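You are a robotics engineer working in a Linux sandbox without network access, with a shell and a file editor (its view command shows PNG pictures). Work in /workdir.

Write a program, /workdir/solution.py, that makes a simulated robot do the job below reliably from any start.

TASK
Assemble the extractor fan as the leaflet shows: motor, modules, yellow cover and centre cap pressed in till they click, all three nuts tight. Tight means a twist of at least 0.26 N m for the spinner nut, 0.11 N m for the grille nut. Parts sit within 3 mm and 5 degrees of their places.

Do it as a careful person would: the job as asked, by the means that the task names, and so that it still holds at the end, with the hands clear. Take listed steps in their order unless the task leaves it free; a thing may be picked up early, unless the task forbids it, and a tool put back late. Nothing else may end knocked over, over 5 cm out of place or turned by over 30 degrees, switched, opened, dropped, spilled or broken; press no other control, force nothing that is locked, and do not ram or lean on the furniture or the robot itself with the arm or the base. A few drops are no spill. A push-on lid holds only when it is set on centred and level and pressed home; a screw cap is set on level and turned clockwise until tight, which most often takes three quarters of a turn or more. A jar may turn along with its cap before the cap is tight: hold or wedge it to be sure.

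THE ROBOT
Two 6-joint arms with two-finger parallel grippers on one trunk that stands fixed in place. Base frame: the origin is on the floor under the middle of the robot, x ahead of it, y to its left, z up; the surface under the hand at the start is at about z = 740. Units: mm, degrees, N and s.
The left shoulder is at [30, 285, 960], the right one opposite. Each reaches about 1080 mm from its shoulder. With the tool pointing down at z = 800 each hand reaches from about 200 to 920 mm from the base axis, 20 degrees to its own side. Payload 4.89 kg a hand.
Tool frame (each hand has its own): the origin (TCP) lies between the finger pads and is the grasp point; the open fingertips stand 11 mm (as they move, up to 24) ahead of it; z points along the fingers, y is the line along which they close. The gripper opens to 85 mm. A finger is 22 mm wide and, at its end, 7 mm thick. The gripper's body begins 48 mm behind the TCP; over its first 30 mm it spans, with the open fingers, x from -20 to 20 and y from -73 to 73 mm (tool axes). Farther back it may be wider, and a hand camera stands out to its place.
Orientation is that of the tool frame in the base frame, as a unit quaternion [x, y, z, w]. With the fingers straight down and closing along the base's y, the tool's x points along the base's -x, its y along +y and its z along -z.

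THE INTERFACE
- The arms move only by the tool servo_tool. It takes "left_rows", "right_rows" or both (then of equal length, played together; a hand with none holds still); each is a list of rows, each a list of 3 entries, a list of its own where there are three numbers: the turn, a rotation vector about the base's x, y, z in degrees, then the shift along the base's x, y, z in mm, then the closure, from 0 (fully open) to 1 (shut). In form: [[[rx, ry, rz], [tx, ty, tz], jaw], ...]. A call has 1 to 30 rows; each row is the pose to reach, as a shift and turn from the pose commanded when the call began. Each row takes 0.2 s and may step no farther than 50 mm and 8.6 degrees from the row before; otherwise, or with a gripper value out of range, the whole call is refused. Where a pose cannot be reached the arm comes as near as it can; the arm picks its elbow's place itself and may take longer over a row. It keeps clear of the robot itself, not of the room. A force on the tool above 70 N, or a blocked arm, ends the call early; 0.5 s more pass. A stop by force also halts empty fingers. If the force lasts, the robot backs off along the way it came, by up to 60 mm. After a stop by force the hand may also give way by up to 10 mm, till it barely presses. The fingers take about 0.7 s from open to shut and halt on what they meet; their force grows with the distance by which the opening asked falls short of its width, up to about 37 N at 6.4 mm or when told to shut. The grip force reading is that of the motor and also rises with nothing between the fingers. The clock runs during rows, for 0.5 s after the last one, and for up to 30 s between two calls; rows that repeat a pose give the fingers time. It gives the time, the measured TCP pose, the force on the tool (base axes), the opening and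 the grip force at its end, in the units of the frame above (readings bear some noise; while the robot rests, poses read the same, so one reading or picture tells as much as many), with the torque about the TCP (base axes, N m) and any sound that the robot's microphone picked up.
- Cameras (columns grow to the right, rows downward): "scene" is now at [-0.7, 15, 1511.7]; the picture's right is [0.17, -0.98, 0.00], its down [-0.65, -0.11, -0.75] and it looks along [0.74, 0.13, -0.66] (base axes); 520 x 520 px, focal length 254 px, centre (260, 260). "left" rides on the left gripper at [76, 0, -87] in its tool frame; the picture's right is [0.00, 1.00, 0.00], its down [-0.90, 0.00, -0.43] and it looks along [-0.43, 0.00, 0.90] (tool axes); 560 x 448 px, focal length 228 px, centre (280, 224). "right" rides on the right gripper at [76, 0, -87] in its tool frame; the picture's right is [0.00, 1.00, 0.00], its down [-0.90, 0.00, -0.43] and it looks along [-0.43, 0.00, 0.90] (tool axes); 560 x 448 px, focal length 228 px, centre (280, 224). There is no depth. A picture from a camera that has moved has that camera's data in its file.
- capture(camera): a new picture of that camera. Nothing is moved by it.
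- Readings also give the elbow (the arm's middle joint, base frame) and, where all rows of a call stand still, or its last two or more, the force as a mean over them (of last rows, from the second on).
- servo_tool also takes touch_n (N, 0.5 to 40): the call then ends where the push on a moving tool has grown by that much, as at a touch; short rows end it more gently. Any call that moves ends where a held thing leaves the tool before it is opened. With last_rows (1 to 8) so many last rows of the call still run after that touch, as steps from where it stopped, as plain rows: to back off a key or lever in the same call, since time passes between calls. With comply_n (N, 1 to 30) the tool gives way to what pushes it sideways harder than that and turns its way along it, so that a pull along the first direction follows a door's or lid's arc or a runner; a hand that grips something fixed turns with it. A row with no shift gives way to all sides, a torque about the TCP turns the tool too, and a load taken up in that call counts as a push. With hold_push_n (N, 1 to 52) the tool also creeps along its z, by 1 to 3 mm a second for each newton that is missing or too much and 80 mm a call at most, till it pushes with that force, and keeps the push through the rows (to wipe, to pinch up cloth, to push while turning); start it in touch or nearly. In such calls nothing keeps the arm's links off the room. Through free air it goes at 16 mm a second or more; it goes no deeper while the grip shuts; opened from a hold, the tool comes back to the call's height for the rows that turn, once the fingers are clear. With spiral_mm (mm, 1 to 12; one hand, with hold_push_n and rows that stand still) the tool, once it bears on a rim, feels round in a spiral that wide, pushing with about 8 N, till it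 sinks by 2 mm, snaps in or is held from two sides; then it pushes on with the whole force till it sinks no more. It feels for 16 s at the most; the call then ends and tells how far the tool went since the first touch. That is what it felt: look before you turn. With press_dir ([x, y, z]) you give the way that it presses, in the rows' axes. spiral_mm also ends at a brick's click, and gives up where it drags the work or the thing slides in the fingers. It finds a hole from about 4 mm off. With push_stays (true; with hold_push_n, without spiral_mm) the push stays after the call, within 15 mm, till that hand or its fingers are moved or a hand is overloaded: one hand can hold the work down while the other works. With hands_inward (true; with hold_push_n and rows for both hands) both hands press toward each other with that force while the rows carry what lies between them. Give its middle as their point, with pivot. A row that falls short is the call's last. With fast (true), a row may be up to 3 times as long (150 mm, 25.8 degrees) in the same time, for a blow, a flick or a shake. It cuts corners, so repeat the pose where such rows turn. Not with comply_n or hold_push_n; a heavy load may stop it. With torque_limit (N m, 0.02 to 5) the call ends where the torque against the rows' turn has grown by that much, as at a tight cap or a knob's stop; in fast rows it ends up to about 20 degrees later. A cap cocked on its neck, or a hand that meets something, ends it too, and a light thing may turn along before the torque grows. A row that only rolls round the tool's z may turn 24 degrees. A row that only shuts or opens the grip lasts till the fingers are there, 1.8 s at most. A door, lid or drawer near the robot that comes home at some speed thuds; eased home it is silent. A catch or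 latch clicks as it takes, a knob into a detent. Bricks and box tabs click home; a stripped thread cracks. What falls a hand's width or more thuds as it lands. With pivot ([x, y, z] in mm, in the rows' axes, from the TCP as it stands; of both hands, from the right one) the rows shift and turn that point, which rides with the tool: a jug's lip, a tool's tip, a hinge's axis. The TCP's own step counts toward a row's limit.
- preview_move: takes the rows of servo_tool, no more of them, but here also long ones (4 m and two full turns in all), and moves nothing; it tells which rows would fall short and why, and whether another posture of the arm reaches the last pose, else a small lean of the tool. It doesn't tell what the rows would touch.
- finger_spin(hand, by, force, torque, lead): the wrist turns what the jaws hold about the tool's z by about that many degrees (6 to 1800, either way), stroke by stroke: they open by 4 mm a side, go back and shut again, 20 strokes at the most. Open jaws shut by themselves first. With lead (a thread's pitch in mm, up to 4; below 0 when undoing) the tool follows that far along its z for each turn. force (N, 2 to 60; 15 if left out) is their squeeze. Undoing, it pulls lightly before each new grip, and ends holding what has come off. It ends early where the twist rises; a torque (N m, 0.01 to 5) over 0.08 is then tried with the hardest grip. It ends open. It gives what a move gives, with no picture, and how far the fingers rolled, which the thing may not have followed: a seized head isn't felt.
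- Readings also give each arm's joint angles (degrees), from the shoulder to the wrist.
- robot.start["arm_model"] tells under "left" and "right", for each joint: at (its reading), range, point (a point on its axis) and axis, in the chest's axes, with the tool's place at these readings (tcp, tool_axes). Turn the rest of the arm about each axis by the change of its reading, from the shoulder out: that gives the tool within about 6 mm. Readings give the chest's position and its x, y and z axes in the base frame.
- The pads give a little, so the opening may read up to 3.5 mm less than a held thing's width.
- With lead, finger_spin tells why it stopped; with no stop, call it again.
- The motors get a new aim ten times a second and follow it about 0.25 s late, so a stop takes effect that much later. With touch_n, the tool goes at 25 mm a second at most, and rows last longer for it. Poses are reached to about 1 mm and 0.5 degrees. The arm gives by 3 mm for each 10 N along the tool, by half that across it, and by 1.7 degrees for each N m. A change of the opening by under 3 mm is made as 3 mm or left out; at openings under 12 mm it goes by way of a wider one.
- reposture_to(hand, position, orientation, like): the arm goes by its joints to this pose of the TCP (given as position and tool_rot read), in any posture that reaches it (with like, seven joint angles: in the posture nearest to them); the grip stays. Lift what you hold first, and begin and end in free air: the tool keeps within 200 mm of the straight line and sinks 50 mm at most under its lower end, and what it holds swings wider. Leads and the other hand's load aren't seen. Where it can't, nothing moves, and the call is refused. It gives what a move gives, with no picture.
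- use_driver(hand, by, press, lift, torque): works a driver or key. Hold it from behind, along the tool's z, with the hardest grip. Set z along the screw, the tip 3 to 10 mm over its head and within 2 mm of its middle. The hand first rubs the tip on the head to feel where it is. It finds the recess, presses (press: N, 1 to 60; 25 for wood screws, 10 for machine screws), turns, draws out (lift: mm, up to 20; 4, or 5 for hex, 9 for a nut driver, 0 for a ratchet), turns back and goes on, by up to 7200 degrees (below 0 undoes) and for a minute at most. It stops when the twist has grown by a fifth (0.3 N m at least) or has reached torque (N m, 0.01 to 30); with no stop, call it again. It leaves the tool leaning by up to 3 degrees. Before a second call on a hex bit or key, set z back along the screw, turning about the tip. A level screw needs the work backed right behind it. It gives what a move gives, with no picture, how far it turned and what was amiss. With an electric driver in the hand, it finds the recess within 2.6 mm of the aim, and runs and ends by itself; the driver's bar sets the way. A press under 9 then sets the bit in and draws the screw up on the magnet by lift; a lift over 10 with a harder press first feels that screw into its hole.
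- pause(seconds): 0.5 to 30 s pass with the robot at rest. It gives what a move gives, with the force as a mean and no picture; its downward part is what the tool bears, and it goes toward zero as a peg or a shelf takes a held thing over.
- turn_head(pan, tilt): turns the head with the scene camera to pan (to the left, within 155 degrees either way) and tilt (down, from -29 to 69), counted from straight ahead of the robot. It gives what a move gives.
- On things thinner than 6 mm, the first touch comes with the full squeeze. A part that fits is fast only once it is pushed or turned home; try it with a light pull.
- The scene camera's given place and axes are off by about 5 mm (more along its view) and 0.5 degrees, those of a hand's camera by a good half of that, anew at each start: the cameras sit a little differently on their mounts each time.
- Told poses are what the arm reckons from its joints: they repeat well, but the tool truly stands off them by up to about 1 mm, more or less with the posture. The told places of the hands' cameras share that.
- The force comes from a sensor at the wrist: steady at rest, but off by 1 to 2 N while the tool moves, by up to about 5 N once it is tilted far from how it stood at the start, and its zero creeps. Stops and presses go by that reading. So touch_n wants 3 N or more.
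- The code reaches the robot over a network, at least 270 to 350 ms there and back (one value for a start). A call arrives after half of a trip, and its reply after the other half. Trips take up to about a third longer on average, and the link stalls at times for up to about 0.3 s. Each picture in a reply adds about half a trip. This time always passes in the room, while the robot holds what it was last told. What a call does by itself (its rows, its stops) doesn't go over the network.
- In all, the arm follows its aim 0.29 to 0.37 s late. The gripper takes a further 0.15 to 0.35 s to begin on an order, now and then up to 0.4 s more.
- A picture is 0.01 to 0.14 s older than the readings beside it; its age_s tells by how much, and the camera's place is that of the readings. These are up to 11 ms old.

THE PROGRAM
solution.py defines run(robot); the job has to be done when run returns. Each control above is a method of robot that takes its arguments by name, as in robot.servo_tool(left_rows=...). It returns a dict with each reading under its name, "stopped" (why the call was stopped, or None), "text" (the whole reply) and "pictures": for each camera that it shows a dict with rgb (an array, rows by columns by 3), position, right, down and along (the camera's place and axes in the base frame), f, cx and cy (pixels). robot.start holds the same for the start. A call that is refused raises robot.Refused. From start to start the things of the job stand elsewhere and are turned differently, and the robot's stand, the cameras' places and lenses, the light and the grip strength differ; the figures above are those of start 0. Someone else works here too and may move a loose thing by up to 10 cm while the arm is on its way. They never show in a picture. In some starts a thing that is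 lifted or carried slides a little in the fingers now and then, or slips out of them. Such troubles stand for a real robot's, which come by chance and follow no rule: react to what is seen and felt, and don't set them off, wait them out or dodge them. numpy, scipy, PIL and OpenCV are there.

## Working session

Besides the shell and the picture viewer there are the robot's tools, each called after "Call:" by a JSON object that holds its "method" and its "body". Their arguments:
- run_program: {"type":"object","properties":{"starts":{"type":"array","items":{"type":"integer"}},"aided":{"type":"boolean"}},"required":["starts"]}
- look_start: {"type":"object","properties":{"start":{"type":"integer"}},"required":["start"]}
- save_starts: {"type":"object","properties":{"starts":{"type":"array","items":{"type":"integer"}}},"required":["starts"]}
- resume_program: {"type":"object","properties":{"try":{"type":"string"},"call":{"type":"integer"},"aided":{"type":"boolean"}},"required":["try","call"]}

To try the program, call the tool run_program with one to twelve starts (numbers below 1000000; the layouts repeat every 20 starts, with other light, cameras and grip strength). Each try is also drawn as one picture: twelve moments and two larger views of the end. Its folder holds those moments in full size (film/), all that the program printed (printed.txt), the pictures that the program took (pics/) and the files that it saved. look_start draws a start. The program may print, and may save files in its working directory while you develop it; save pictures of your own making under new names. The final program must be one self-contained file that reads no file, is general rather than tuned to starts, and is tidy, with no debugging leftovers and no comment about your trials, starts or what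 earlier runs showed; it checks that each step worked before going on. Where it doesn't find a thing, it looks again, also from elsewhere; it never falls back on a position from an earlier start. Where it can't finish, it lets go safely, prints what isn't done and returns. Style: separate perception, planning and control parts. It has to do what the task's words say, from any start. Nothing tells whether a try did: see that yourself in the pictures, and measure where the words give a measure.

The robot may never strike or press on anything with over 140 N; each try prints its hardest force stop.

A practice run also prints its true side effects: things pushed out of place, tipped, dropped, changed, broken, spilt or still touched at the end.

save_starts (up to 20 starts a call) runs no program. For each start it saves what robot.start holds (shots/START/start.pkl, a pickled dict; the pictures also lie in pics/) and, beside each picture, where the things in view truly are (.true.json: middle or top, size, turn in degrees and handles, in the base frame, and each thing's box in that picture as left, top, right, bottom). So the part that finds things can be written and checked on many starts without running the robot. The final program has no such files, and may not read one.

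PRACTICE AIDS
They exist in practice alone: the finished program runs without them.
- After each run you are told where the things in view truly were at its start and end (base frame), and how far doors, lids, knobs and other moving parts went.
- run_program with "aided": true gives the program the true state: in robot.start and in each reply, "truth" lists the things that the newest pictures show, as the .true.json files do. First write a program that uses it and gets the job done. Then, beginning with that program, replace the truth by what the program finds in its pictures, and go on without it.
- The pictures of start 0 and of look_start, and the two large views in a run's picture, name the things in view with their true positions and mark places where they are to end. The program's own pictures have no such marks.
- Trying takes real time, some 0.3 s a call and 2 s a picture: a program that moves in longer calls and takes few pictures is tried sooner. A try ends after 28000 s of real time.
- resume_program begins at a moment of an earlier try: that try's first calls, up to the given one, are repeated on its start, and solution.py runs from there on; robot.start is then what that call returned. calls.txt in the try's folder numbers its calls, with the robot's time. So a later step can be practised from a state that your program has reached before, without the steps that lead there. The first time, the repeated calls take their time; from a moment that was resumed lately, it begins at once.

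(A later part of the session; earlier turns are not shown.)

```bash
cd /workdir && ls && cat src/a_kit.py && cat tools/build.sh
```

```text
dev
pics
runs
shots
solution.py
src
start0
tmp
tools
"""Assembles the extractor fan in the order of its leaflet.

The file has four parts: the kit (sizes and steps), perception, control and planning.
Lengths are in mm and angles in degrees. The fingers always point straight down, so a pose is
(x, y, z, yaw); the z of a part is that of its underside.
"""
import math
from dataclasses import dataclass

import cv2
import numpy as np
from scipy.optimize import least_squares
from scipy.spatial.transform import Rotation

# ======================================================================================
# The kit
# ======================================================================================

TABLE = 740.0
TRAY = TABLE + 4.0
STUD_TOP = TABLE + 124.0
PITCH = 0.8


@dataclass(frozen=True)
class Part:
    name: str
    size: tuple       # length, breadth and height
    width: float      # between the fingers
    grip: float       # fingertips above its underside
    ways: int = 0     # ways round in which it fits; 0 if it is round
    sides: int = 0    # ways in which the fingers can take it; 0 if any


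MOTOR = Part("motor", (40, 40, 76), 6.0, 36.0)
IMPELLER = Part("impeller", (86, 86, 32), 32.5, 18.0)
SPINNER = Part("spinner nut", (22, 22, 13), 21.6, 2.2)
SENSOR = Part("humidity sensor", (22, 22, 24), 22.0, 9.0, ways=4, sides=4)
TIMER = Part("timer", (36, 22, 24), 22.0, 9.0, ways=2, sides=2)
CAPACITOR = Part("capacitor", (22, 22, 32), 22.0, 13.0)
COVER = Part("terminal cover", (55, 21, 17), 21.0, 6.0, ways=2, sides=2)
SCREEN = Part("insect screen", (100, 100, 19.5), 44.0, 7.0)
GRILLE = Part("grille", (188, 188, 68), 42.0, 49.8, ways=2)
NUT = Part("grille nut", (23, 23, 13), 23.3, 2.2)
CAP = Part("centre cap", (42, 42, 12.3), 42.0, 2.0)


@dataclass(frozen=True)
class Step:
    part: Part
    place: tuple          # x and y in the housing's frame
    seat: float           # underside above the table when it is home
    entry: float          # underside above the table where it can first meet the housing
    proud: float = 0.0    # how far above its seat it rests before it is pressed or screwed
    press: float = 0.0    # N
    clicks: bool = False
    twist: float = 0.0    # N m that count as tight


STEPS = (
    Step(MOTOR, (0.0, 0.0), 26.0, 80.0, proud=1.5, press=42.0, clicks=True),
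    Step(IMPELLER, (0.0, 0.0), 60.0, 102.0),
    Step(SPINNER, (0.0, 0.0), 92.0, 102.0, proud=5.0, twist=0.26),
    Step(SENSOR, (61.8, -64.1), 66.0, 73.0, proud=1.0, press=28.0, clicks=True),
    Step(TIMER, (-58.0, -66.0), 66.0, 73.0, proud=1.0, press=28.0, clicks=True),
    Step(CAPACITOR, (61.8, 63.1), 66.0, 76.0, press=25.0),
    Step(COVER, (-44.7, 70.1), 66.0, 79.0, proud=1.2, press=36.0, clicks=True),
    Step(SCREEN, (0.0, 0.0), 86.0, 105.0),
    Step(GRILLE, (0.0, 0.0), 62.0, 124.0),
    Step(NUT, (73.0, 0.0), 111.0, 124.0, proud=5.0, twist=0.11),
    Step(NUT, (-73.0, 0.0), 111.0, 124.0, proud=5.0, twist=0.11),
    Step(CAP, (0.0, 0.0), 124.0, 130.0, proud=1.7, press=28.0, clicks=True),
)


def wrap(angle, period=360.0):
    return (angle + period / 2) % period - period / 2


def turned(vector, yaw):
    """The x and y of a vector, turned about the vertical."""
    c, s = math.cos(math.radians(yaw)), math.sin(math.radians(yaw))
    return np.array([c * vector[0] - s * vector[1], s * vector[0] + c * vector[1]])


def apart(a, b):
    return math.hypot(a[0] - b[0], a[1] - b[1])


def tip_lead(opening):
    """How far the fingertips stand ahead of the TCP: they swing on an arc as they close."""
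    return math.sqrt(57.3 ** 2 - (opening / 2 - 5.2) ** 2) - 32.5


#!/bin/bash
cd /workdir
case "$1" in
 truth) cat src/a_kit.py dev/truth_eyes.py src/c_control.py src/d_plan.py dev/aid.py;;
 log) cat src/a_kit.py src/b_see.py src/c_control.py src/d_plan.py dev/aid.py;;
 *) cat src/a_kit.py src/b_see.py src/c_control.py src/d_plan.py;;
esac > solution.py
python3 -c "import ast;ast.parse(open('solution.py').read())" && python3 -m pyflakes solution.py 2>/dev/null; wc -l solution.py
```

```bash
cd /workdir && cat src/c_control.py
```

```text
# ======================================================================================
# Control
# ======================================================================================

FULL_OPENING = 85.0
WRIST_RANGE = 163.0     # roll to either side of the wrist's middle
GIVE = 0.45             # mm by which the commanded pose lies past the tool for each newton


class Setback(Exception):
    """A step went wrong in a way that another attempt may put right."""


def pointing_down(yaw):
    return Rotation.from_euler("z", yaw, degrees=True) * Rotation.from_quat([0, 1, 0, 0])


class Arm:
    """One arm with its fingers down. It keeps track of the commanded pose, the aim."""

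    def __init__(self, robot, side):
        self.robot, self.side = robot, side
        self.sign = 1.0 if side == "left" else -1.0
        self.axis = np.array([60.0, 420.0 * self.sign])
        self.clicked = False
        self.held = None
        self._read(robot.start)
        self._resync()
        self.opening = self.gap
        self.free_force = self.force.copy()

    # ---- what the arm can do

    def middle_yaw(self, xy):
        """The yaw at which the wrist is in the middle of its range when the hand is at xy."""
        dx, dy = xy[0] - self.axis[0], xy[1] - self.axis[1]
        offset = math.asin(138.0 / max(math.hypot(dx, dy), 139.0))
        return math.degrees(math.atan2(dy, dx) + self.sign * offset)

    def wrist_yaw(self, xy, yaw):
        """The yaw as the wrist counts it at xy, or None if the wrist can't turn that far."""
        middle = self.middle_yaw(xy)
        roll = wrap(yaw - middle)
        return middle + roll if abs(roll) <= WRIST_RANGE else None

    def reach(self, z):
        return 900.0 - 0.2 * max(z - 810.0, 0.0)

    def reaches(self, xy, z):
        return 280.0 < apart(xy, self.axis) < self.reach(z)

    def within_reach(self, xy, z):
        """The point nearest to xy that the hand reaches at that height."""
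        out = np.asarray(xy[:2], float) - self.axis
        length = np.hypot(*out)
        return self.axis + out / length * np.clip(length, 281.0, self.reach(z) - 1.0)

    # ---- readings

    def _read(self, reply):
        self.rotation = Rotation.from_quat(reply[self.side + "_tool_rot"])
        position = reply[self.side + "_position"]
        ahead = self.rotation.apply([-1.0, 0.0, 0.0])
        middle = self.middle_yaw(position)
        yaw = middle + wrap(math.degrees(math.atan2(ahead[1], ahead[0])) - middle)
        self.pose = np.array([*position, yaw], float)
        self.gap = reply[self.side + "_finger_gap"]
        self.force = np.array(reply[self.side + "_ft_force"], float)
        self.twist = reply[self.side + "_ft_torque"][2]
        heard = [line for line in reply.get("text", "").splitlines() if line.startswith("heard")]
        self.clicked |= any("snap" in line or "click" in line for line in heard)

    def _resync(self):
        self.aim = self.pose.copy()
        self.lean = pointing_down(self.pose[3]) * self.rotation.inv()

    @property
    def load(self):
        """The upward force on the tool, less what it read when it last hung free."""
        return self.force[2] - self.free_force[2]

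    @property
    def tips(self):
        return self.pose[2] - tip_lead(self.gap)

    def grips(self, width):
        return abs(self.gap - width) < 3.0

    # ---- rows

    def _line(self, start, end, step=45.0, turn=8.4):
        count = max(np.linalg.norm((end - start)[:3]) / step, abs(end[3] - start[3]) / turn)
        count = max(1, math.ceil(count))
        return [start + (end - start) * k / count for k in range(1, count + 1)]

    def _play(self, poses, openings=None, **options):
        """Plays poses, one a row. Returns why it was stopped, or None."""
        openings = openings or [self.opening] * len(poses)
        for first in range(0, len(poses), 30):
            batch, jaws = poses[first:first + 30], openings[first:first + 30]
            righting = all(abs(pose[3] - self.aim[3]) < 5.0 for pose in batch)
            rows = []
            for pose, opening in zip(batch, jaws):
                turn = np.array([0.0, 0.0, pose[3] - self.aim[3]])
                if righting:
                    turn += self.lean.as_rotvec(degrees=True)
                closure = float(np.clip(1.0 - opening / FULL_OPENING, 0.0, 1.0))
                rows.append([turn.tolist(), (pose - self.aim)[:3].tolist(), closure])
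            reply = self.robot.servo_tool(**{self.side + "_rows": rows}, **options)
            self._read(reply)
            self.aim, self.opening = batch[-1].copy(), jaws[-1]
            if righting:
                self.lean = Rotation.identity()
            stop = reply["stopped"]
            if stop and "row's line" not in stop:
                self._resync()
            elif stop or "hold_push_n" in options:
                self.aim[2] = self.pose[2] - GIVE * max(self.load, 0.0)
                if apart(self.aim, self.pose) > 1.5 or abs(self.aim[3] - self.pose[3]) > 1.5:
                    self.aim[[0, 1, 3]] = self.pose[[0, 1, 3]]
            if stop:
                return stop
        return None

    def _check_held(self):
        if self.held is not None and self.gap < 2.5:
            name, self.held = self.held.name, None
            raise Setback(f"the {name} slipped out of the fingers")

    # ---- moves through free air

    def move(self, *waypoints, opening=None):
        """Goes through the waypoints. A new opening is taken up after the first of them."""
        waypoints = [np.array(point, float) for point in waypoints]
        for _ in range(3):
            poses, openings, start = [], [], self.aim
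            for point in waypoints:
                leg = self._line(start, point)
                changed = opening is not None and (poses or len(waypoints) == 1)
                openings += [opening if changed else self.opening] * len(leg)
                poses += leg
                start = point
            stop = self._play(poses, openings)
            self._check_held()
            if stop is None:
                break
            if "left the tool" not in stop:
                raise Setback(f"the {self.side} hand met something")
            while len(waypoints) > 1 and apart(waypoints[0], self.aim) < 1.0 \
                    and waypoints[0][2] < self.aim[2]:
                waypoints.pop(0)
        error = self.pose - self.aim
        if np.abs(error).max() > 25.0:
            self._resync()
            raise Setback(f"the {self.side} hand did not get where it was sent")
        self.aim += np.where(np.abs(error) > 1.2, error, 0.2 * error)
        self.free_force = self.force.copy()

    def go(self, pose, clear, opening=None):
        """Rises to the clear height, crosses over and comes down on the pose."""
        x, y, z, yaw = pose
        level = max(clear, z)
        points = [(*self.aim[:2], max(clear, self.aim[2]), self.aim[3]), (x, y, level, yaw)]
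        if z < level:
            points.append((x, y, z, yaw))
        self.move(*points, opening=opening)

    def rise(self, z, opening=None):
        self.move((*self.aim[:2], z, self.aim[3]), opening=opening)

    # ---- moves in touch

    def lower(self, z, over=None, touch=4.0, step=4.0):
        """Comes down to z, first shifting to the pose 'over'. Tells whether it met something."""
        start = self.aim if over is None else np.array(over, float)
        poses = [] if over is None else self._line(self.aim, start, step=5.0, turn=4.0)
        poses += self._line(start, np.array([*start[:2], z, start[3]]), step=step)
        stop = self._play(poses, touch_n=touch)
        self._check_held()
        return stop is not None

    def push(self, newtons, rows=4, **options):
        self._play([self.aim.copy()] * rows, hold_push_n=newtons, **options)
        self._check_held()

    def shut(self):
        self._play([self.aim.copy()], [0.0])

    def release(self, opening):
        """Takes the load off what it holds and opens the fingers."""
        self.held = None
        eased = np.array([*self.aim[:2], self.pose[2] - 0.3, self.aim[3]])
        self._play([eased, eased, eased], [self.opening, self.opening, opening])

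    # ---- turning nuts

    def roll(self, by, speed, sink=0.0, **options):
        """Rolls the hand by speed degrees a row. Returns how far it got and if it was stopped."""
        before = self.pose[3]
        stop = self._play(self._line(self.aim, self.aim + [0.0, 0.0, -sink, by], turn=speed),
                          **options)
        self._check_held()
        return abs(self.pose[3] - before), stop is not None

    def regrip(self, pose, opening):
        """Opens, goes to the pose by rolling round what it held, and shuts again."""
        pose = np.array(pose, float)
        start = np.array([*pose[:3], self.aim[3]])
        poses = [self.aim.copy(), start] + self._line(start, pose, turn=24.0) + [pose, pose]
        self._play(poses, [opening] * (len(poses) - 1) + [0.0])

    def picture(self):
        return self.robot.capture(camera=self.side)["pictures"][self.side]
```

```bash
cd /workdir && cat src/d_plan.py
```

```text
# ======================================================================================
# Planning
# ======================================================================================

CLEAR = TABLE + 180.0               # an empty hand at this height passes over the whole fan
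CARRY = STUD_TOP + 24.0             # and so does a part with its underside at this height
SURVEY = TABLE + 235.0
REST = (430.0, 430.0, TABLE + 250.0)
VIEWPOINTS = ((600, 280), (780, 280), (640, 0), (460, 280), (460, 20), (660, 480), (800, 60))
ATTEMPTS = 5


class GiveUp(Exception):
    """The job can't be finished."""


def place_of(step, housing):
    return housing[:2] + turned(step.place, housing[3])


def tool_pose(hold, xy, z, yaw):
    """The pose of the hand that puts the underside of what it holds at xy and z."""
    return np.array([*(xy - turned(hold, yaw)), z - hold[2], yaw])


def finger_room(part, pose, yaw, others, housing):
    """The least distance between the open gripper and anything that stands high enough."""
    half, tips = part.width / 2 + 8.0, pose[2] + part.grip
    outline = [(x, side * (half + y), tips + z) for side in (-1, 1) for x, y, z in (
        (-11, 0, 0), (11, 0, 0), (-11, 8, 0), (11, 8, 0), (-13, 20, 36), (13, 20, 36),
        (-20, 45, 55), (20, 45, 55))] + [(-100, 0, tips + 85)]
    bodies = [(other.pose, other.part.size, other.part.ways) for other in others]
    bodies.append((housing, (220, 200, 124), 2))
    room = 99.0
    for x, y, z in outline:
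        point = pose[:2] + turned((x, y), yaw)
        for at, size, angular in bodies:
            if z < at[2] + size[2] + 3.0:
                local = np.abs(turned(point - at[:2], -at[3]))
                room = min(room, max(local - np.array(size[:2]) / 2) if angular
                           else np.hypot(*local) - size[0] / 2)
    return room


def fitting_yaws(arm, step, housing, turn):
    """(cost, yaw) for each yaw of the hand that fits a part held turned by 'turn'."""
    place, part = place_of(step, housing), step.part
    middle, outward = arm.middle_yaw(place), place - housing[:2]
    best_view = math.degrees(math.atan2(outward[1], outward[0])) if any(step.place) else middle
    ways = part.ways or 24
    options = []
    for k in range(ways):
        yaw = arm.wrist_yaw(place, housing[3] - turn + 360.0 * k / ways)
        if yaw is not None:
            other_way_round = 400.0 if part.ways and k else 0.0
            view = 0.0 if part.ways and not any(step.place) else abs(wrap(yaw - best_view))
            options.append((view + 0.2 * abs(yaw - middle) + other_way_round, yaw))
    return options


def grasp_yaw(arm, sighting, others, housing, step=None):
    """The yaw for taking a part: room for the fingers first, then a good way of fitting it."""
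    part, pose = sighting.part, sighting.pose
    if part.sides:
        yaws = [pose[3] + 360.0 * k / part.sides for k in range(part.sides)]
    elif part.ways:
        yaws = [pose[3] + 90.0 * k for k in range(4)]
    else:
        yaws = np.arange(-120.0, 121.0, 15.0)
    options = []
    for yaw in yaws:
        yaw = arm.wrist_yaw(pose, yaw)
        if yaw is None:
            continue
        cost = 0.5 * abs(yaw) + 100.0 * max(0.0, 8.0 - finger_room(part, pose, yaw, others, housing))
        if step is not None and part.ways:
            cost += min(fitting_yaws(arm, step, housing, pose[3] - yaw))[0]
        options.append((cost, yaw))
    return min(options)[1]


class Job:
    def __init__(self, robot):
        self.left, self.right = Arm(robot, "left"), Arm(robot, "right")
        self.eyes = Eyes()
        self.housing = None
        self.sightings = []
        self.fitted = []
        self.calibrated = set()
        self.taken_from = None
        self.handover = None

    def run(self):
        try:
            self.find_housing()
            for step in STEPS:
                self.carry_out(step)
                self.fitted.append(step)
            print("The fan is assembled.")
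        except (GiveUp, Setback) as reason:
            names = ", ".join(step.part.name for step in STEPS[len(self.fitted):])
            print(f"Stopped: {reason}. Not done: {names}.")
        for arm in (self.left, self.right):
            self.recover(arm)
            self.rest(arm)

    def carry_out(self, step):
        for _ in range(ATTEMPTS):
            try:
                arm, hold = self.fetch(step)
                self.insert(arm, step, hold)
                self.secure(arm, step)
                return
            except Setback as reason:
                print(f"Trying the {step.part.name} again: {reason}.")
                for arm in (self.left, self.right):
                    self.recover(arm)
        raise GiveUp(f"the {step.part.name} could not be fitted")

    # ---- sharing the work between the hands

    def rest(self, arm):
        pose = np.array([REST[0], REST[1] * arm.sign, REST[2], 0.0])
        if np.abs(arm.aim - pose).max() > 10.0:
            arm.go(pose, CLEAR, FULL_OPENING)

    def engage(self, arm):
        """Gets the other hand out of the way and makes sure that this one's camera is known."""
        other = self.left if arm is self.right else self.right
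        if other.aim[1] * other.sign < 330.0 or apart(other.aim, self.housing) < 350.0:
            self.rest(other)
        if arm.side not in self.calibrated:
            self.calibrate(arm)
        return arm

    def hand_for(self, *spots):
        """The hand that reaches all the spots most easily, or None."""
        able = [arm for arm in (self.left, self.right)
                if all(arm.reaches(spot, SURVEY - 20.0) for spot in spots)]
        return min(able, key=lambda arm: sum(apart(spot, arm.axis) for spot in spots), default=None)

    def recover(self, arm):
        """Puts back what the hand holds and takes the hand up."""
        try:
            if arm.held is not None:
                self.put_down(arm, *self.taken_from)
            if arm.aim[2] < CLEAR - 5.0:
                arm.rise(CLEAR)
        except Setback:
            arm.release(min(arm.gap + 12.0, FULL_OPENING))

    # ---- looking

    def look(self, arm):
        return self.eyes.view(arm.side, arm.picture(), arm.pose, arm.rotation, arm.gap)

    def look_from(self, arm, xy, z=SURVEY, yaw=0.0):
        arm.go((*arm.within_reach(xy, z), z, yaw), CLEAR, FULL_OPENING)
        return self.look(arm)

    def find_housing(self):
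        for arm in (self.right, self.left):
            for x, y in ((680, 0), (560, -100), (800, -100), (680, 200)):
                self.rest(self.left if arm is self.right else self.right)
                view = self.look_from(arm, (x, y * arm.sign), SURVEY + 15.0)
                self.housing = self.eyes.housing(view, self.housing, self.fitted, anywhere=True)
                if self.housing is not None:
                    return
        raise GiveUp("the housing was not found")

    def calibrate(self, arm):
        """Looks at the housing from all round the hand's axis, to learn how the camera sits."""
        spot = arm.within_reach(self.housing, SURVEY)
        middle = arm.middle_yaw(spot)
        views = [self.look_from(arm, spot, z, middle + yaw)
                 for z, yaw in ((CLEAR, 115.0), (CLEAR, -115.0), (CLEAR, 0.0), (SURVEY, 0.0))]
        housing = self.eyes.calibrate(views, self.housing, self.fitted)
        if housing is None:
            self.find_housing()
            raise Setback("the housing was not where it had been seen")
        self.housing = housing
        self.calibrated.add(arm.side)

    def wanted(self):
        return [step.part for step in STEPS[len(self.fitted):]]

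    def note(self, sighting):
        """Keeps the best sightings, as many of each part as are still to be fitted."""
        known = [other for other in self.sightings if apart(other.pose, sighting.pose) < 15.0]
        if all(sighting.score > other.score for other in known):
            self.sightings = [other for other in self.sightings if other not in known] + [sighting]
        self.sightings.sort(key=lambda other: -other.score)

    def forget(self, sighting):
        self.sightings = [other for other in self.sightings if other is not sighting]

    def locate(self, part):
        """Where the part was last seen; looks over the table for it if that isn't known."""
        arms = (self.left, self.right) if part in (SCREEN, GRILLE) else (self.right, self.left)
        tour = [(arm, (x, y * arm.sign)) for arm in arms for x, y in VIEWPOINTS]
        while True:
            for sighting in self.sightings:
                if sighting.part is part:
                    return sighting
            if not tour:
                raise GiveUp(f"the {part.name} was not found")
            arm, spot = tour.pop(0)
            view = self.look_from(self.engage(arm), spot)
            for sighting in self.eyes.survey(view, set(self.wanted()), self.housing):
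                self.note(sighting)

    # ---- taking and putting down

    def fetch(self, step):
        """Takes the part in a hand that reaches its place, by way of the other hand if need be."""
        sighting = self.locate(step.part)
        place = place_of(step, self.housing)
        if self.hand_for(place) is None or self.hand_for(sighting.pose) is None:
            raise GiveUp(f"the {step.part.name} or its place is out of reach")
        if self.hand_for(sighting.pose, place) is None:
            arm = self.engage(self.hand_for(sighting.pose))
            spot = self.handover_spot(arm)
            hold = self.take(arm, sighting)
            sighting = self.put_down(arm, hold, np.array([*spot, TABLE, arm.aim[3] + hold[3]]))
        arm = self.engage(self.hand_for(sighting.pose, place))
        if step.part is GRILLE:
            self.see_housing(self.look_from(arm, self.housing, CLEAR + 20.0))
        return arm, self.take(arm, sighting, step)

    def handover_spot(self, arm):
        """A bare spot of the table in front of the housing that both hands reach."""
        if self.handover is None:
            spots = [self.housing[:2] + (-back, side) for back in (240, 300, 360)
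                     for side in (0, -60, 60)]
            spots = [spot for spot in spots
                     if self.left.reaches(spot, SURVEY) and self.right.reaches(spot, SURVEY)]
            view = self.look_from(arm, self.housing[:2] + (-230, 0))
            self.handover = next((spot for spot in spots if self.eyes.bare(view, spot)), None)
        if self.handover is None:
            raise GiveUp("there is no room to pass a part from hand to hand")
        return self.handover

    def take(self, arm, sighting, step=None):
        """Takes the part. Returns the hold: the part's pose in the hand."""
        part = sighting.part
        opening = part.width + 16.0
        for _ in range(4):
            others = [other for other in self.sightings if other is not sighting]
            yaw = grasp_yaw(arm, sighting, others, self.housing, step)
            z = sighting.pose[2] + part.size[2] + 24.0 + tip_lead(opening)
            low = apart(arm.aim, sighting.pose) < 20.0
            arm.go((*sighting.pose[:2], z, yaw), z if low else CLEAR, opening)
            seen = self.eyes.part(self.look(arm), part, sighting.pose, self.housing)
            self.forget(sighting)
            if seen is None:
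                raise Setback("it was not where it had been seen")
            self.note(seen)
            turn = wrap(seen.pose[3] - sighting.pose[3], 360.0 / part.ways) if part.ways else 0.0
            steady = apart(seen.pose, sighting.pose) < 7.0 and abs(turn) < 10.0
            sighting = seen
            if steady:
                break
            if not arm.reaches(seen.pose, CLEAR):
                raise Setback("it has been moved out of this hand's reach")
        else:
            raise Setback("it did not stay in one place")

        pose = sighting.pose
        grip_z = pose[2] + part.grip + tip_lead(part.width)
        self.forget(sighting)
        arm.lower(grip_z, over=(*pose[:2], z, yaw + turn), touch=5.0, step=5.0)
        if arm.pose[2] > grip_z + 2.5:
            raise Setback("the fingers came down on something")
        arm.shut()
        if not arm.grips(part.width):
            arm.release(opening)
            raise Setback("the fingers did not close on it")
        arm.held = part
        along = turned(pose[:2] - arm.pose[:2], -arm.pose[3])[0]
        turn = wrap(pose[3] - arm.pose[3])
        hold = np.array([along, 0.0, pose[2] - arm.pose[2], 90.0 * round(turn / 90) if part.sides else turn])
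        self.taken_from = hold, pose
        return hold

    def put_down(self, arm, hold, pose):
        part = arm.held
        yaw = arm.wrist_yaw(pose, pose[3] - hold[3]) or 0.0
        above = tool_pose(hold, pose[:2], pose[2] + 35.0, yaw)
        arm.go(above, CARRY - hold[2])
        arm.lower(above[2] - 38.0)
        arm.release(part.width + 14.0)
        arm.rise(CLEAR)
        sighting = Sighting(part, np.array([*pose[:3], yaw + hold[3]]), 1.0)
        self.note(sighting)
        return sighting

    # ---- fitting

    def see_housing(self, view):
        housing = self.eyes.housing(view, self.housing, self.fitted)
        if housing is None:
            raise Setback("the housing could not be made out")
        self.housing = housing

    def line_up(self, arm, step, hold, z):
        """Holds the part over its place with its underside at z, till a look bears that out.

        Returns the hold as now seen and the pose of the hand that is right for it.
        """
        def pose_for():
            yaw = min(fitting_yaws(arm, step, self.housing, hold[3]))[1]
            if not step.part.ways and apart(arm.aim, place_of(step, self.housing)) < 10.0:
                yaw = arm.aim[3]
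            return tool_pose(hold, place_of(step, self.housing), z, yaw)

        for _ in range(4):
            pose = pose_for()
            if not arm.reaches(pose, pose[2] - 40.0):
                raise Setback("its place is out of this hand's reach")
            near = apart(arm.aim, pose) < 5.0 and abs(arm.aim[3] - pose[3]) < 5.0
            arm.go(pose, pose[2] if near else CARRY - hold[2])
            view = self.look(arm)
            hold = self.eyes.hold(view, step.part, hold)
            if step.part is not GRILLE:
                self.see_housing(view)
            pose = pose_for()
            if apart(pose, arm.aim) < 5.0 and abs(pose[3] - arm.aim[3]) < 5.0:
                return hold, pose
        raise Setback("it could not be lined up with its place")

    def insert(self, arm, step, hold):
        """Lowers the part into its place, until it rests there."""
        hover, rest = TABLE + step.entry + 14.0, TABLE + step.seat + step.proud
        if hover < CARRY - 35.0:
            hold, _ = self.line_up(arm, step, hold, CARRY)
        else:
            hover = CARRY
        for attempt in range(3):
            hold, pose = self.line_up(arm, step, hold, hover)
            arm.clicked = False
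            arm.lower(rest - hold[2] - 4.0, over=(*pose[:2], arm.aim[2], pose[3]), step=3.0)
            if arm.pose[2] + hold[2] > rest + 1.5:
                arm.push(7.0)
            if arm.pose[2] + hold[2] > rest + 2.5:
                hold = self.eyes.hold(self.look(arm), step.part, hold)
            if arm.pose[2] + hold[2] > rest + 2.5 and attempt:
                arm.push(9.0, spiral_mm=3.0)
            if arm.pose[2] + hold[2] <= rest + 2.5:
                return
            arm.rise(hover - hold[2])
        raise Setback("it did not go into its place")

    def secure(self, arm, step):
        if step.twist:
            self.screw(arm, step)
        elif step.press:
            self.press(arm, step)
        if arm.held is not None:
            arm.release(step.part.width + 10.0)
        arm.rise(max(CLEAR, arm.aim[2] + 40.0))

    def press(self, arm, step):
        """Presses the part home with the shut fingertips; on the motor they are there already."""
        part = step.part
        top = TABLE + step.seat + part.size[2]
        if part is not MOTOR:
            arm.release(part.width + 9.0)
            arm.rise(top + 10.0 + tip_lead(0.0))
            arm.shut()
            arm.lower(top - 2.0 + tip_lead(0.0), touch=3.0, step=2.0)
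        for newtons in (step.press, step.press + 10.0):
            arm.push(newtons, rows=6)
            if arm.clicked if step.clicks else arm.tips < top + 2.0:
                return
        raise Setback("it did not click home")

    def screw(self, arm, step):
        """Runs the nut down clockwise in long strokes, then tightens it slowly by the twist."""
        part = step.part
        xy, middle = arm.aim[:2].copy(), arm.middle_yaw(arm.aim)
        seat_z = TABLE + step.seat + part.grip + tip_lead(part.width)
        goal = min(step.twist + 0.08, 0.30)
        total, slow = 0.0, False

        def regrip(yaw):
            down = min(PITCH * total / 360.0, step.proud)
            arm.regrip((*xy, seat_z + step.proud - down, yaw), part.width + 9.0)
            if not arm.grips(part.width):
                arm.held = None
                raise Setback("it came off its thread")

        while total < 12 * 360.0:
            room = arm.aim[3] - (middle - WRIST_RANGE)
            if slow:
                got, stopped = arm.roll(-min(room, 116.0), 4.0, sink=1.5, torque_limit=goal)
            else:
                got, stopped = arm.roll(-room, 24.0, sink=PITCH * room / 360.0, torque_limit=0.1)
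            total += got
            if slow and stopped:
                break
            slow = stopped or abs(arm.twist) > 0.07
            regrip(arm.aim[3] if slow and room - got > 120.0 else middle + WRIST_RANGE)
        else:
            raise GiveUp(f"the {part.name} did not tighten")
        if total < 3.5 * 360.0:
            raise GiveUp(f"the {part.name} jammed on its thread")
        regrip(max(arm.aim[3], middle - WRIST_RANGE + 100.0))
        arm.roll(-30.0, 2.0, sink=1.5, torque_limit=goal)
        arm.roll(-25.0 if part is SPINNER else -8.0, 3.0, sink=0.5)


def run(robot):
    Job(robot).run()
```

```bash
cd /workdir && cat dev/aid.py dev/truth_eyes.py && cat tools/geo.py && ls runs && ls runs/020_start31 | head -20 && ls runs/020_start31 | wc -l && cat tools/mont.py tools/lg.sh
```

```text
# ---- dev: truth-backed perception and logging
import pickle, time
NAMES={'motor':'fan motor','impeller':'fan impeller','spinner nut':'spinner nut','humidity sensor':'humidity sensor','timer':'timer module','capacitor':'motor capacitor','terminal cover':'terminal cover','insect screen':'insect screen','grille':'front grille','grille nut':'grille nut','centre cap':'centre cap'}
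STD=('t:','left_','right_','chest','head pan','left joints','right joints','truth','pictures')
class Dev: truth=[]; n=0; t=0; job=None; rows=[]
def tr(name,truth=None): return [t for t in (Dev.truth if truth is None else truth) if t['name']==name]
def tpose(t,part=None):
    yaw=t['yaw']
    if part is not None and part.ways: yaw=-90+wrap(yaw+90,360/part.ways)
    return np.array([*t['centre'][:2],t['foot_top_z'][0],yaw],float)
class Spy:
    def __init__(s,robot): s.r=robot; s.start=robot.start; s.Refused=robot.Refused
    def __getattr__(s,name):
        f=getattr(s.r,name)
        def call(**k):
            rep=f(**k); Dev.n+=1; Dev.t=rep.get('t',Dev.t); Dev.truth=rep.get('truth') or []
            if name!='capture':
                side='left' if 'left_rows' in k or k.get('hand')=='left' else 'right'
                ex=[l[:60]+'..'+l[-25:] if len(l)>90 else l for l in rep['text'].split('\n') if not l.startswith(STD)]
                o={a:round(b,2) for a,b in k.items() if not a.endswith('rows') and a!='hand'}
                arm=getattr(Dev.job,side); x=Rotation.from_quat(rep[side+'_tool_rot']).apply([-1,0,0])
                step=STEPS[min(len(Dev.job.fitted),len(STEPS)-1)]
                p=rep[side+'_position']
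                T=sorted(tr(NAMES[step.part.name]),key=lambda t:apart(t['centre'],p))[:1]+tr('fan housing')
                print(f"  #{Dev.n} t={rep['t']} {side[0]} n={len(k.get(side+'_rows',[]))} p={p} y={math.degrees(math.atan2(x[1],x[0])):.0f} F={rep[side+'_ft_force']} Tz={rep[side+'_ft_torque'][2]} g={rep[side+'_finger_gap']}/{rep[side+'_finger_force']:.0f}",o or '',ex or '','|',*[f"{t['name'][-4:]}{[int(v) for v in (*t['centre'][:2],t['foot_top_z'][0],t['yaw'],t['tilt'])]}" for t in T])
            return rep
        return call
_look=Job.look
def look(self,arm):
    P=arm.picture(); step=STEPS[min(len(self.fitted),len(STEPS)-1)]
    name=f"v{Dev.n:03d}"
    pickle.dump(dict(pic=P,side=arm.side,pose=arm.pose,q=arm.rotation.as_quat(),gap=arm.gap,truth=Dev.truth,fitted=len(self.fitted),held=arm.held and arm.held.name,t=Dev.t),open(name+'.pkl','wb'))
    v=self.eyes.view(arm.side,P,arm.pose,arm.rotation,arm.gap); v.truth=Dev.truth; v.name=name
    print(f"  #{Dev.n} look {arm.side} {step.part.name}")
    return v
Job.look=look
_carry=Job.carry_out
def carry_out(self,step):
    print(f"STEP {step.part.name} t={Dev.t} call {Dev.n}"); _carry(self,step)
Job.carry_out=carry_out
def run(robot):
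    Dev.job=Job(Spy(robot)); Dev.job.run()
    print('END t',Dev.t,'cpu',round(time.process_time()))
@dataclass(eq=False)
class Sighting:
    part: Part
    pose: np.ndarray
    score: float
class V: pass
class Eyes:
    def view(s,side,P,pose,rot,gap): v=V(); v.pose=pose.copy(); return v
    def housing(s,v,guess,fitted,anywhere=False):
        T=tr('fan housing',v.truth)
        return tpose(T[0]) if T else (None if anywhere else guess)
    def calibrate(s,views,h,fitted): return s.housing(views[-1],h,fitted)
    def survey(s,v,parts,h):
        return [Sighting(p,tpose(t,p),0.9) for p in parts for t in tr(NAMES[p.name],v.truth) if t['foot_top_z'][0]<750 and t['tilt']<8]
    def part(s,v,part,near,h):
        return min(s.survey(v,[part],h),key=lambda q:apart(q.pose,near),default=None)
    def hold(s,v,part,hold):
        T=sorted(tr(NAMES[part.name],v.truth),key=lambda t:apart(t['centre'],v.pose))[:1]
        if not T: return hold
        p=tpose(T[0]); new=np.array([*turned(p[:2]-v.pose[:2],-v.pose[3]),p[2]-v.pose[2],hold[3]+(wrap(p[3]-v.pose[3]-hold[3],90) if part.ways else 0)])
        print('  HOLD',part.name,(new-hold).round(1),'tilt',T[0]['tilt'])
        return np.where(np.abs(new-hold)>1.3,new,hold)
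    def bare(s,v,spot): return True
import numpy as np, pickle, cv2
from scipy.spatial.transform import Rotation as Rot
from scipy.optimize import least_squares
from scipy.ndimage import map_coordinates
class V:
    def __init__(s,f):
        d=pickle.load(open(f,'rb')); P=d['pic']; s.d=d
        s.rgb=P['rgb']; s.c=np.array(P['position']); s.R=np.array([P['right'],P['down'],P['along']]).T
        s.R=Rot.from_matrix(s.R).as_matrix()
        s.f=P['f']; s.cx=P['cx']; s.cy=P['cy']; s.im=cv2.GaussianBlur(s.rgb.astype(np.float32),(0,0),0.6)
    def pose(s,cal):
        return s.c+s.R@cal[:3], s.R@Rot.from_rotvec(cal[3:6],degrees=True).as_matrix()
    def proj(s,X,cal):
        c,R=s.pose(cal); Y=(X-c)@R
        x=Y[:,:2]/Y[:,2:]
        k=cal[7] if len(cal)>7 else 0; fs=1+(cal[6]/100 if len(cal)>6 else 0)
        x=x*(1+k/100*(x**2).sum(1,keepdims=True))
        return x*s.f*fs+[s.cx-0.5,s.cy-0.5]
    def ray(s,u,v,cal):
        c,R=s.pose(cal); return c,R@np.array([(u-s.cx+.5)/s.f,(v-s.cy+.5)/s.f,1])
def circle(x,y,z,r,n=48):
    a=np.arange(n)*2*np.pi/n
    return np.c_[x+r*np.cos(a),y+r*np.sin(a),np.full(n,z)],np.c_[-np.sin(a),np.cos(a),0*a]
def rect(x,y,z,w,h,n=12):
    t=(np.arange(n)+1)/(n+1)*2-1; o=np.ones(n)
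    P=np.r_[np.c_[t,o],np.c_[t,-o],np.c_[o,t],np.c_[-o,t]]*[w/2,h/2]+[x,y]
    T=np.r_[np.tile([1,0,0],(2*n,1)),np.tile([0,1,0],(2*n,1))]
    return np.c_[P,np.full(4*n,z)],T
def world(P,pose):
    a=np.radians(pose[2]); R=np.array([[np.cos(a),-np.sin(a),0],[np.sin(a),np.cos(a),0],[0,0,1]])
    return P@R.T+[pose[0],pose[1],0]
def search(v,uv,n,r):
    t=np.c_[-n[:,1],n[:,0]]; s=np.arange(-r-.5,r+.51,.25)
    prof=0
    for k in(-1,0,1):
        Q=uv[:,None]+n[:,None]*s[None,:,None]+t[:,None]*k
        prof=prof+cv2.remap(v.im,Q[...,0].astype(np.float32),Q[...,1].astype(np.float32),cv2.INTER_CUBIC)/3
    g=np.linalg.norm(prof[:,4:]-prof[:,:-4],axis=2); ss=s[2:-2]
    i=np.argmax(g*np.exp(-.5*(ss/r)**2),1); ok=(i>0)&(i<len(ss)-1); i=np.clip(i,1,len(ss)-2); j=np.arange(len(i))
    a,b,c=g[j,i-1],g[j,i],g[j,i+1]; ok&=(b>=a)&(b>=c)&(b>8)
    d=ss[i]+.25*np.clip(.5*(a-c)/(a-2*b+c-1e-9),-1,1)
    return d,ok,b
def draw(v,cal,feats,pose,scale=3,crop=None):
    im=cv2.resize(v.rgb,None,fx=scale,fy=scale,interpolation=cv2.INTER_CUBIC)
    for P,T in feats:
        for u in v.proj(world(P,pose),cal):
            if np.abs(u).max()<2000: cv2.circle(im,tuple(np.round(((u+.5)*scale-.5)*16).astype(int)),16,(255,0,255),-1,cv2.LINE_AA,4)
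    if crop: im=im[crop[1]*scale:crop[3]*scale,crop[0]*scale:crop[2]*scale]
    return im
def ortho(v,cal,pose,z,ext=115,res=.25):
    g=np.arange(-ext,ext,res)+res/2; X,Y=np.meshgrid(g,-g)
    uv=v.proj(world(np.c_[X.ravel(),Y.ravel(),np.full(X.size,z)],pose),cal).reshape(*X.shape,2).astype(np.float32)
    return cv2.remap(v.rgb,uv[...,0],uv[...,1],cv2.INTER_CUBIC)
002_start5
003_start5
004_start3
005_start3
006_start3
007_start3
008_start3
009_start3
010_start3
011_start3
012_start3
013_start3
014_start3
015_start3
016_start3
017_start3
018_start3
019_start3
020_start20
020_start28
020_start31
calls.txt
film
film.png
pics
printed.txt
solution.py
v003.pkl
v005.pkl
v007.pkl
v009.pkl
v011.pkl
v013.pkl
v015.pkl
v017.pkl
v026.pkl
v028.pkl
v030.pkl
v032.pkl
v034.pkl
v038.pkl
64
import sys
from PIL import Image
# mont.py out cols scale rot files...
out,cols,s,rot=sys.argv[1],int(sys.argv[2]),float(sys.argv[3]),int(sys.argv[4]); fs=sys.argv[5:]
ims=[Image.open(f).convert('RGB').rotate(rot,expand=True) for f in fs]
w=int(max(i.width for i in ims)*s); h=int(max(i.height for i in ims)*s)
W=Image.new('RGB',(cols*w,((len(ims)+cols-1)//cols)*h))
for k,i in enumerate(ims): W.paste(i.resize((int(i.width*s),int(i.height*s)),Image.LANCZOS),((k%cols)*w,(k//cols)*h))
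W.save(out)
#!/bin/bash
# lg.sh rundir from to
awk -v a=$2 -v b=$3 '{ if (match($0,/^  #[0-9]+/)) n=substr($0,4,RLENGTH-3)+0; if(n>=a&&n<=b) print}' /workdir/runs/$1/printed.txt | sed -E -e "s/\['stopped in row ([0-9]+) \((left|right) hand\): the force on the tool[^]]*\]/TOUCH\1/" -e "s/\['stopped in row ([0-9]+) \((left|right) hand\): the torque[^]]*\]/TORQ\1/" -e "s/, /,/g" -e "s/  +/ /g" -e "s/'//g" -e "s/ t=[0-9.]+//" | cut -c1-${4:-210}
```

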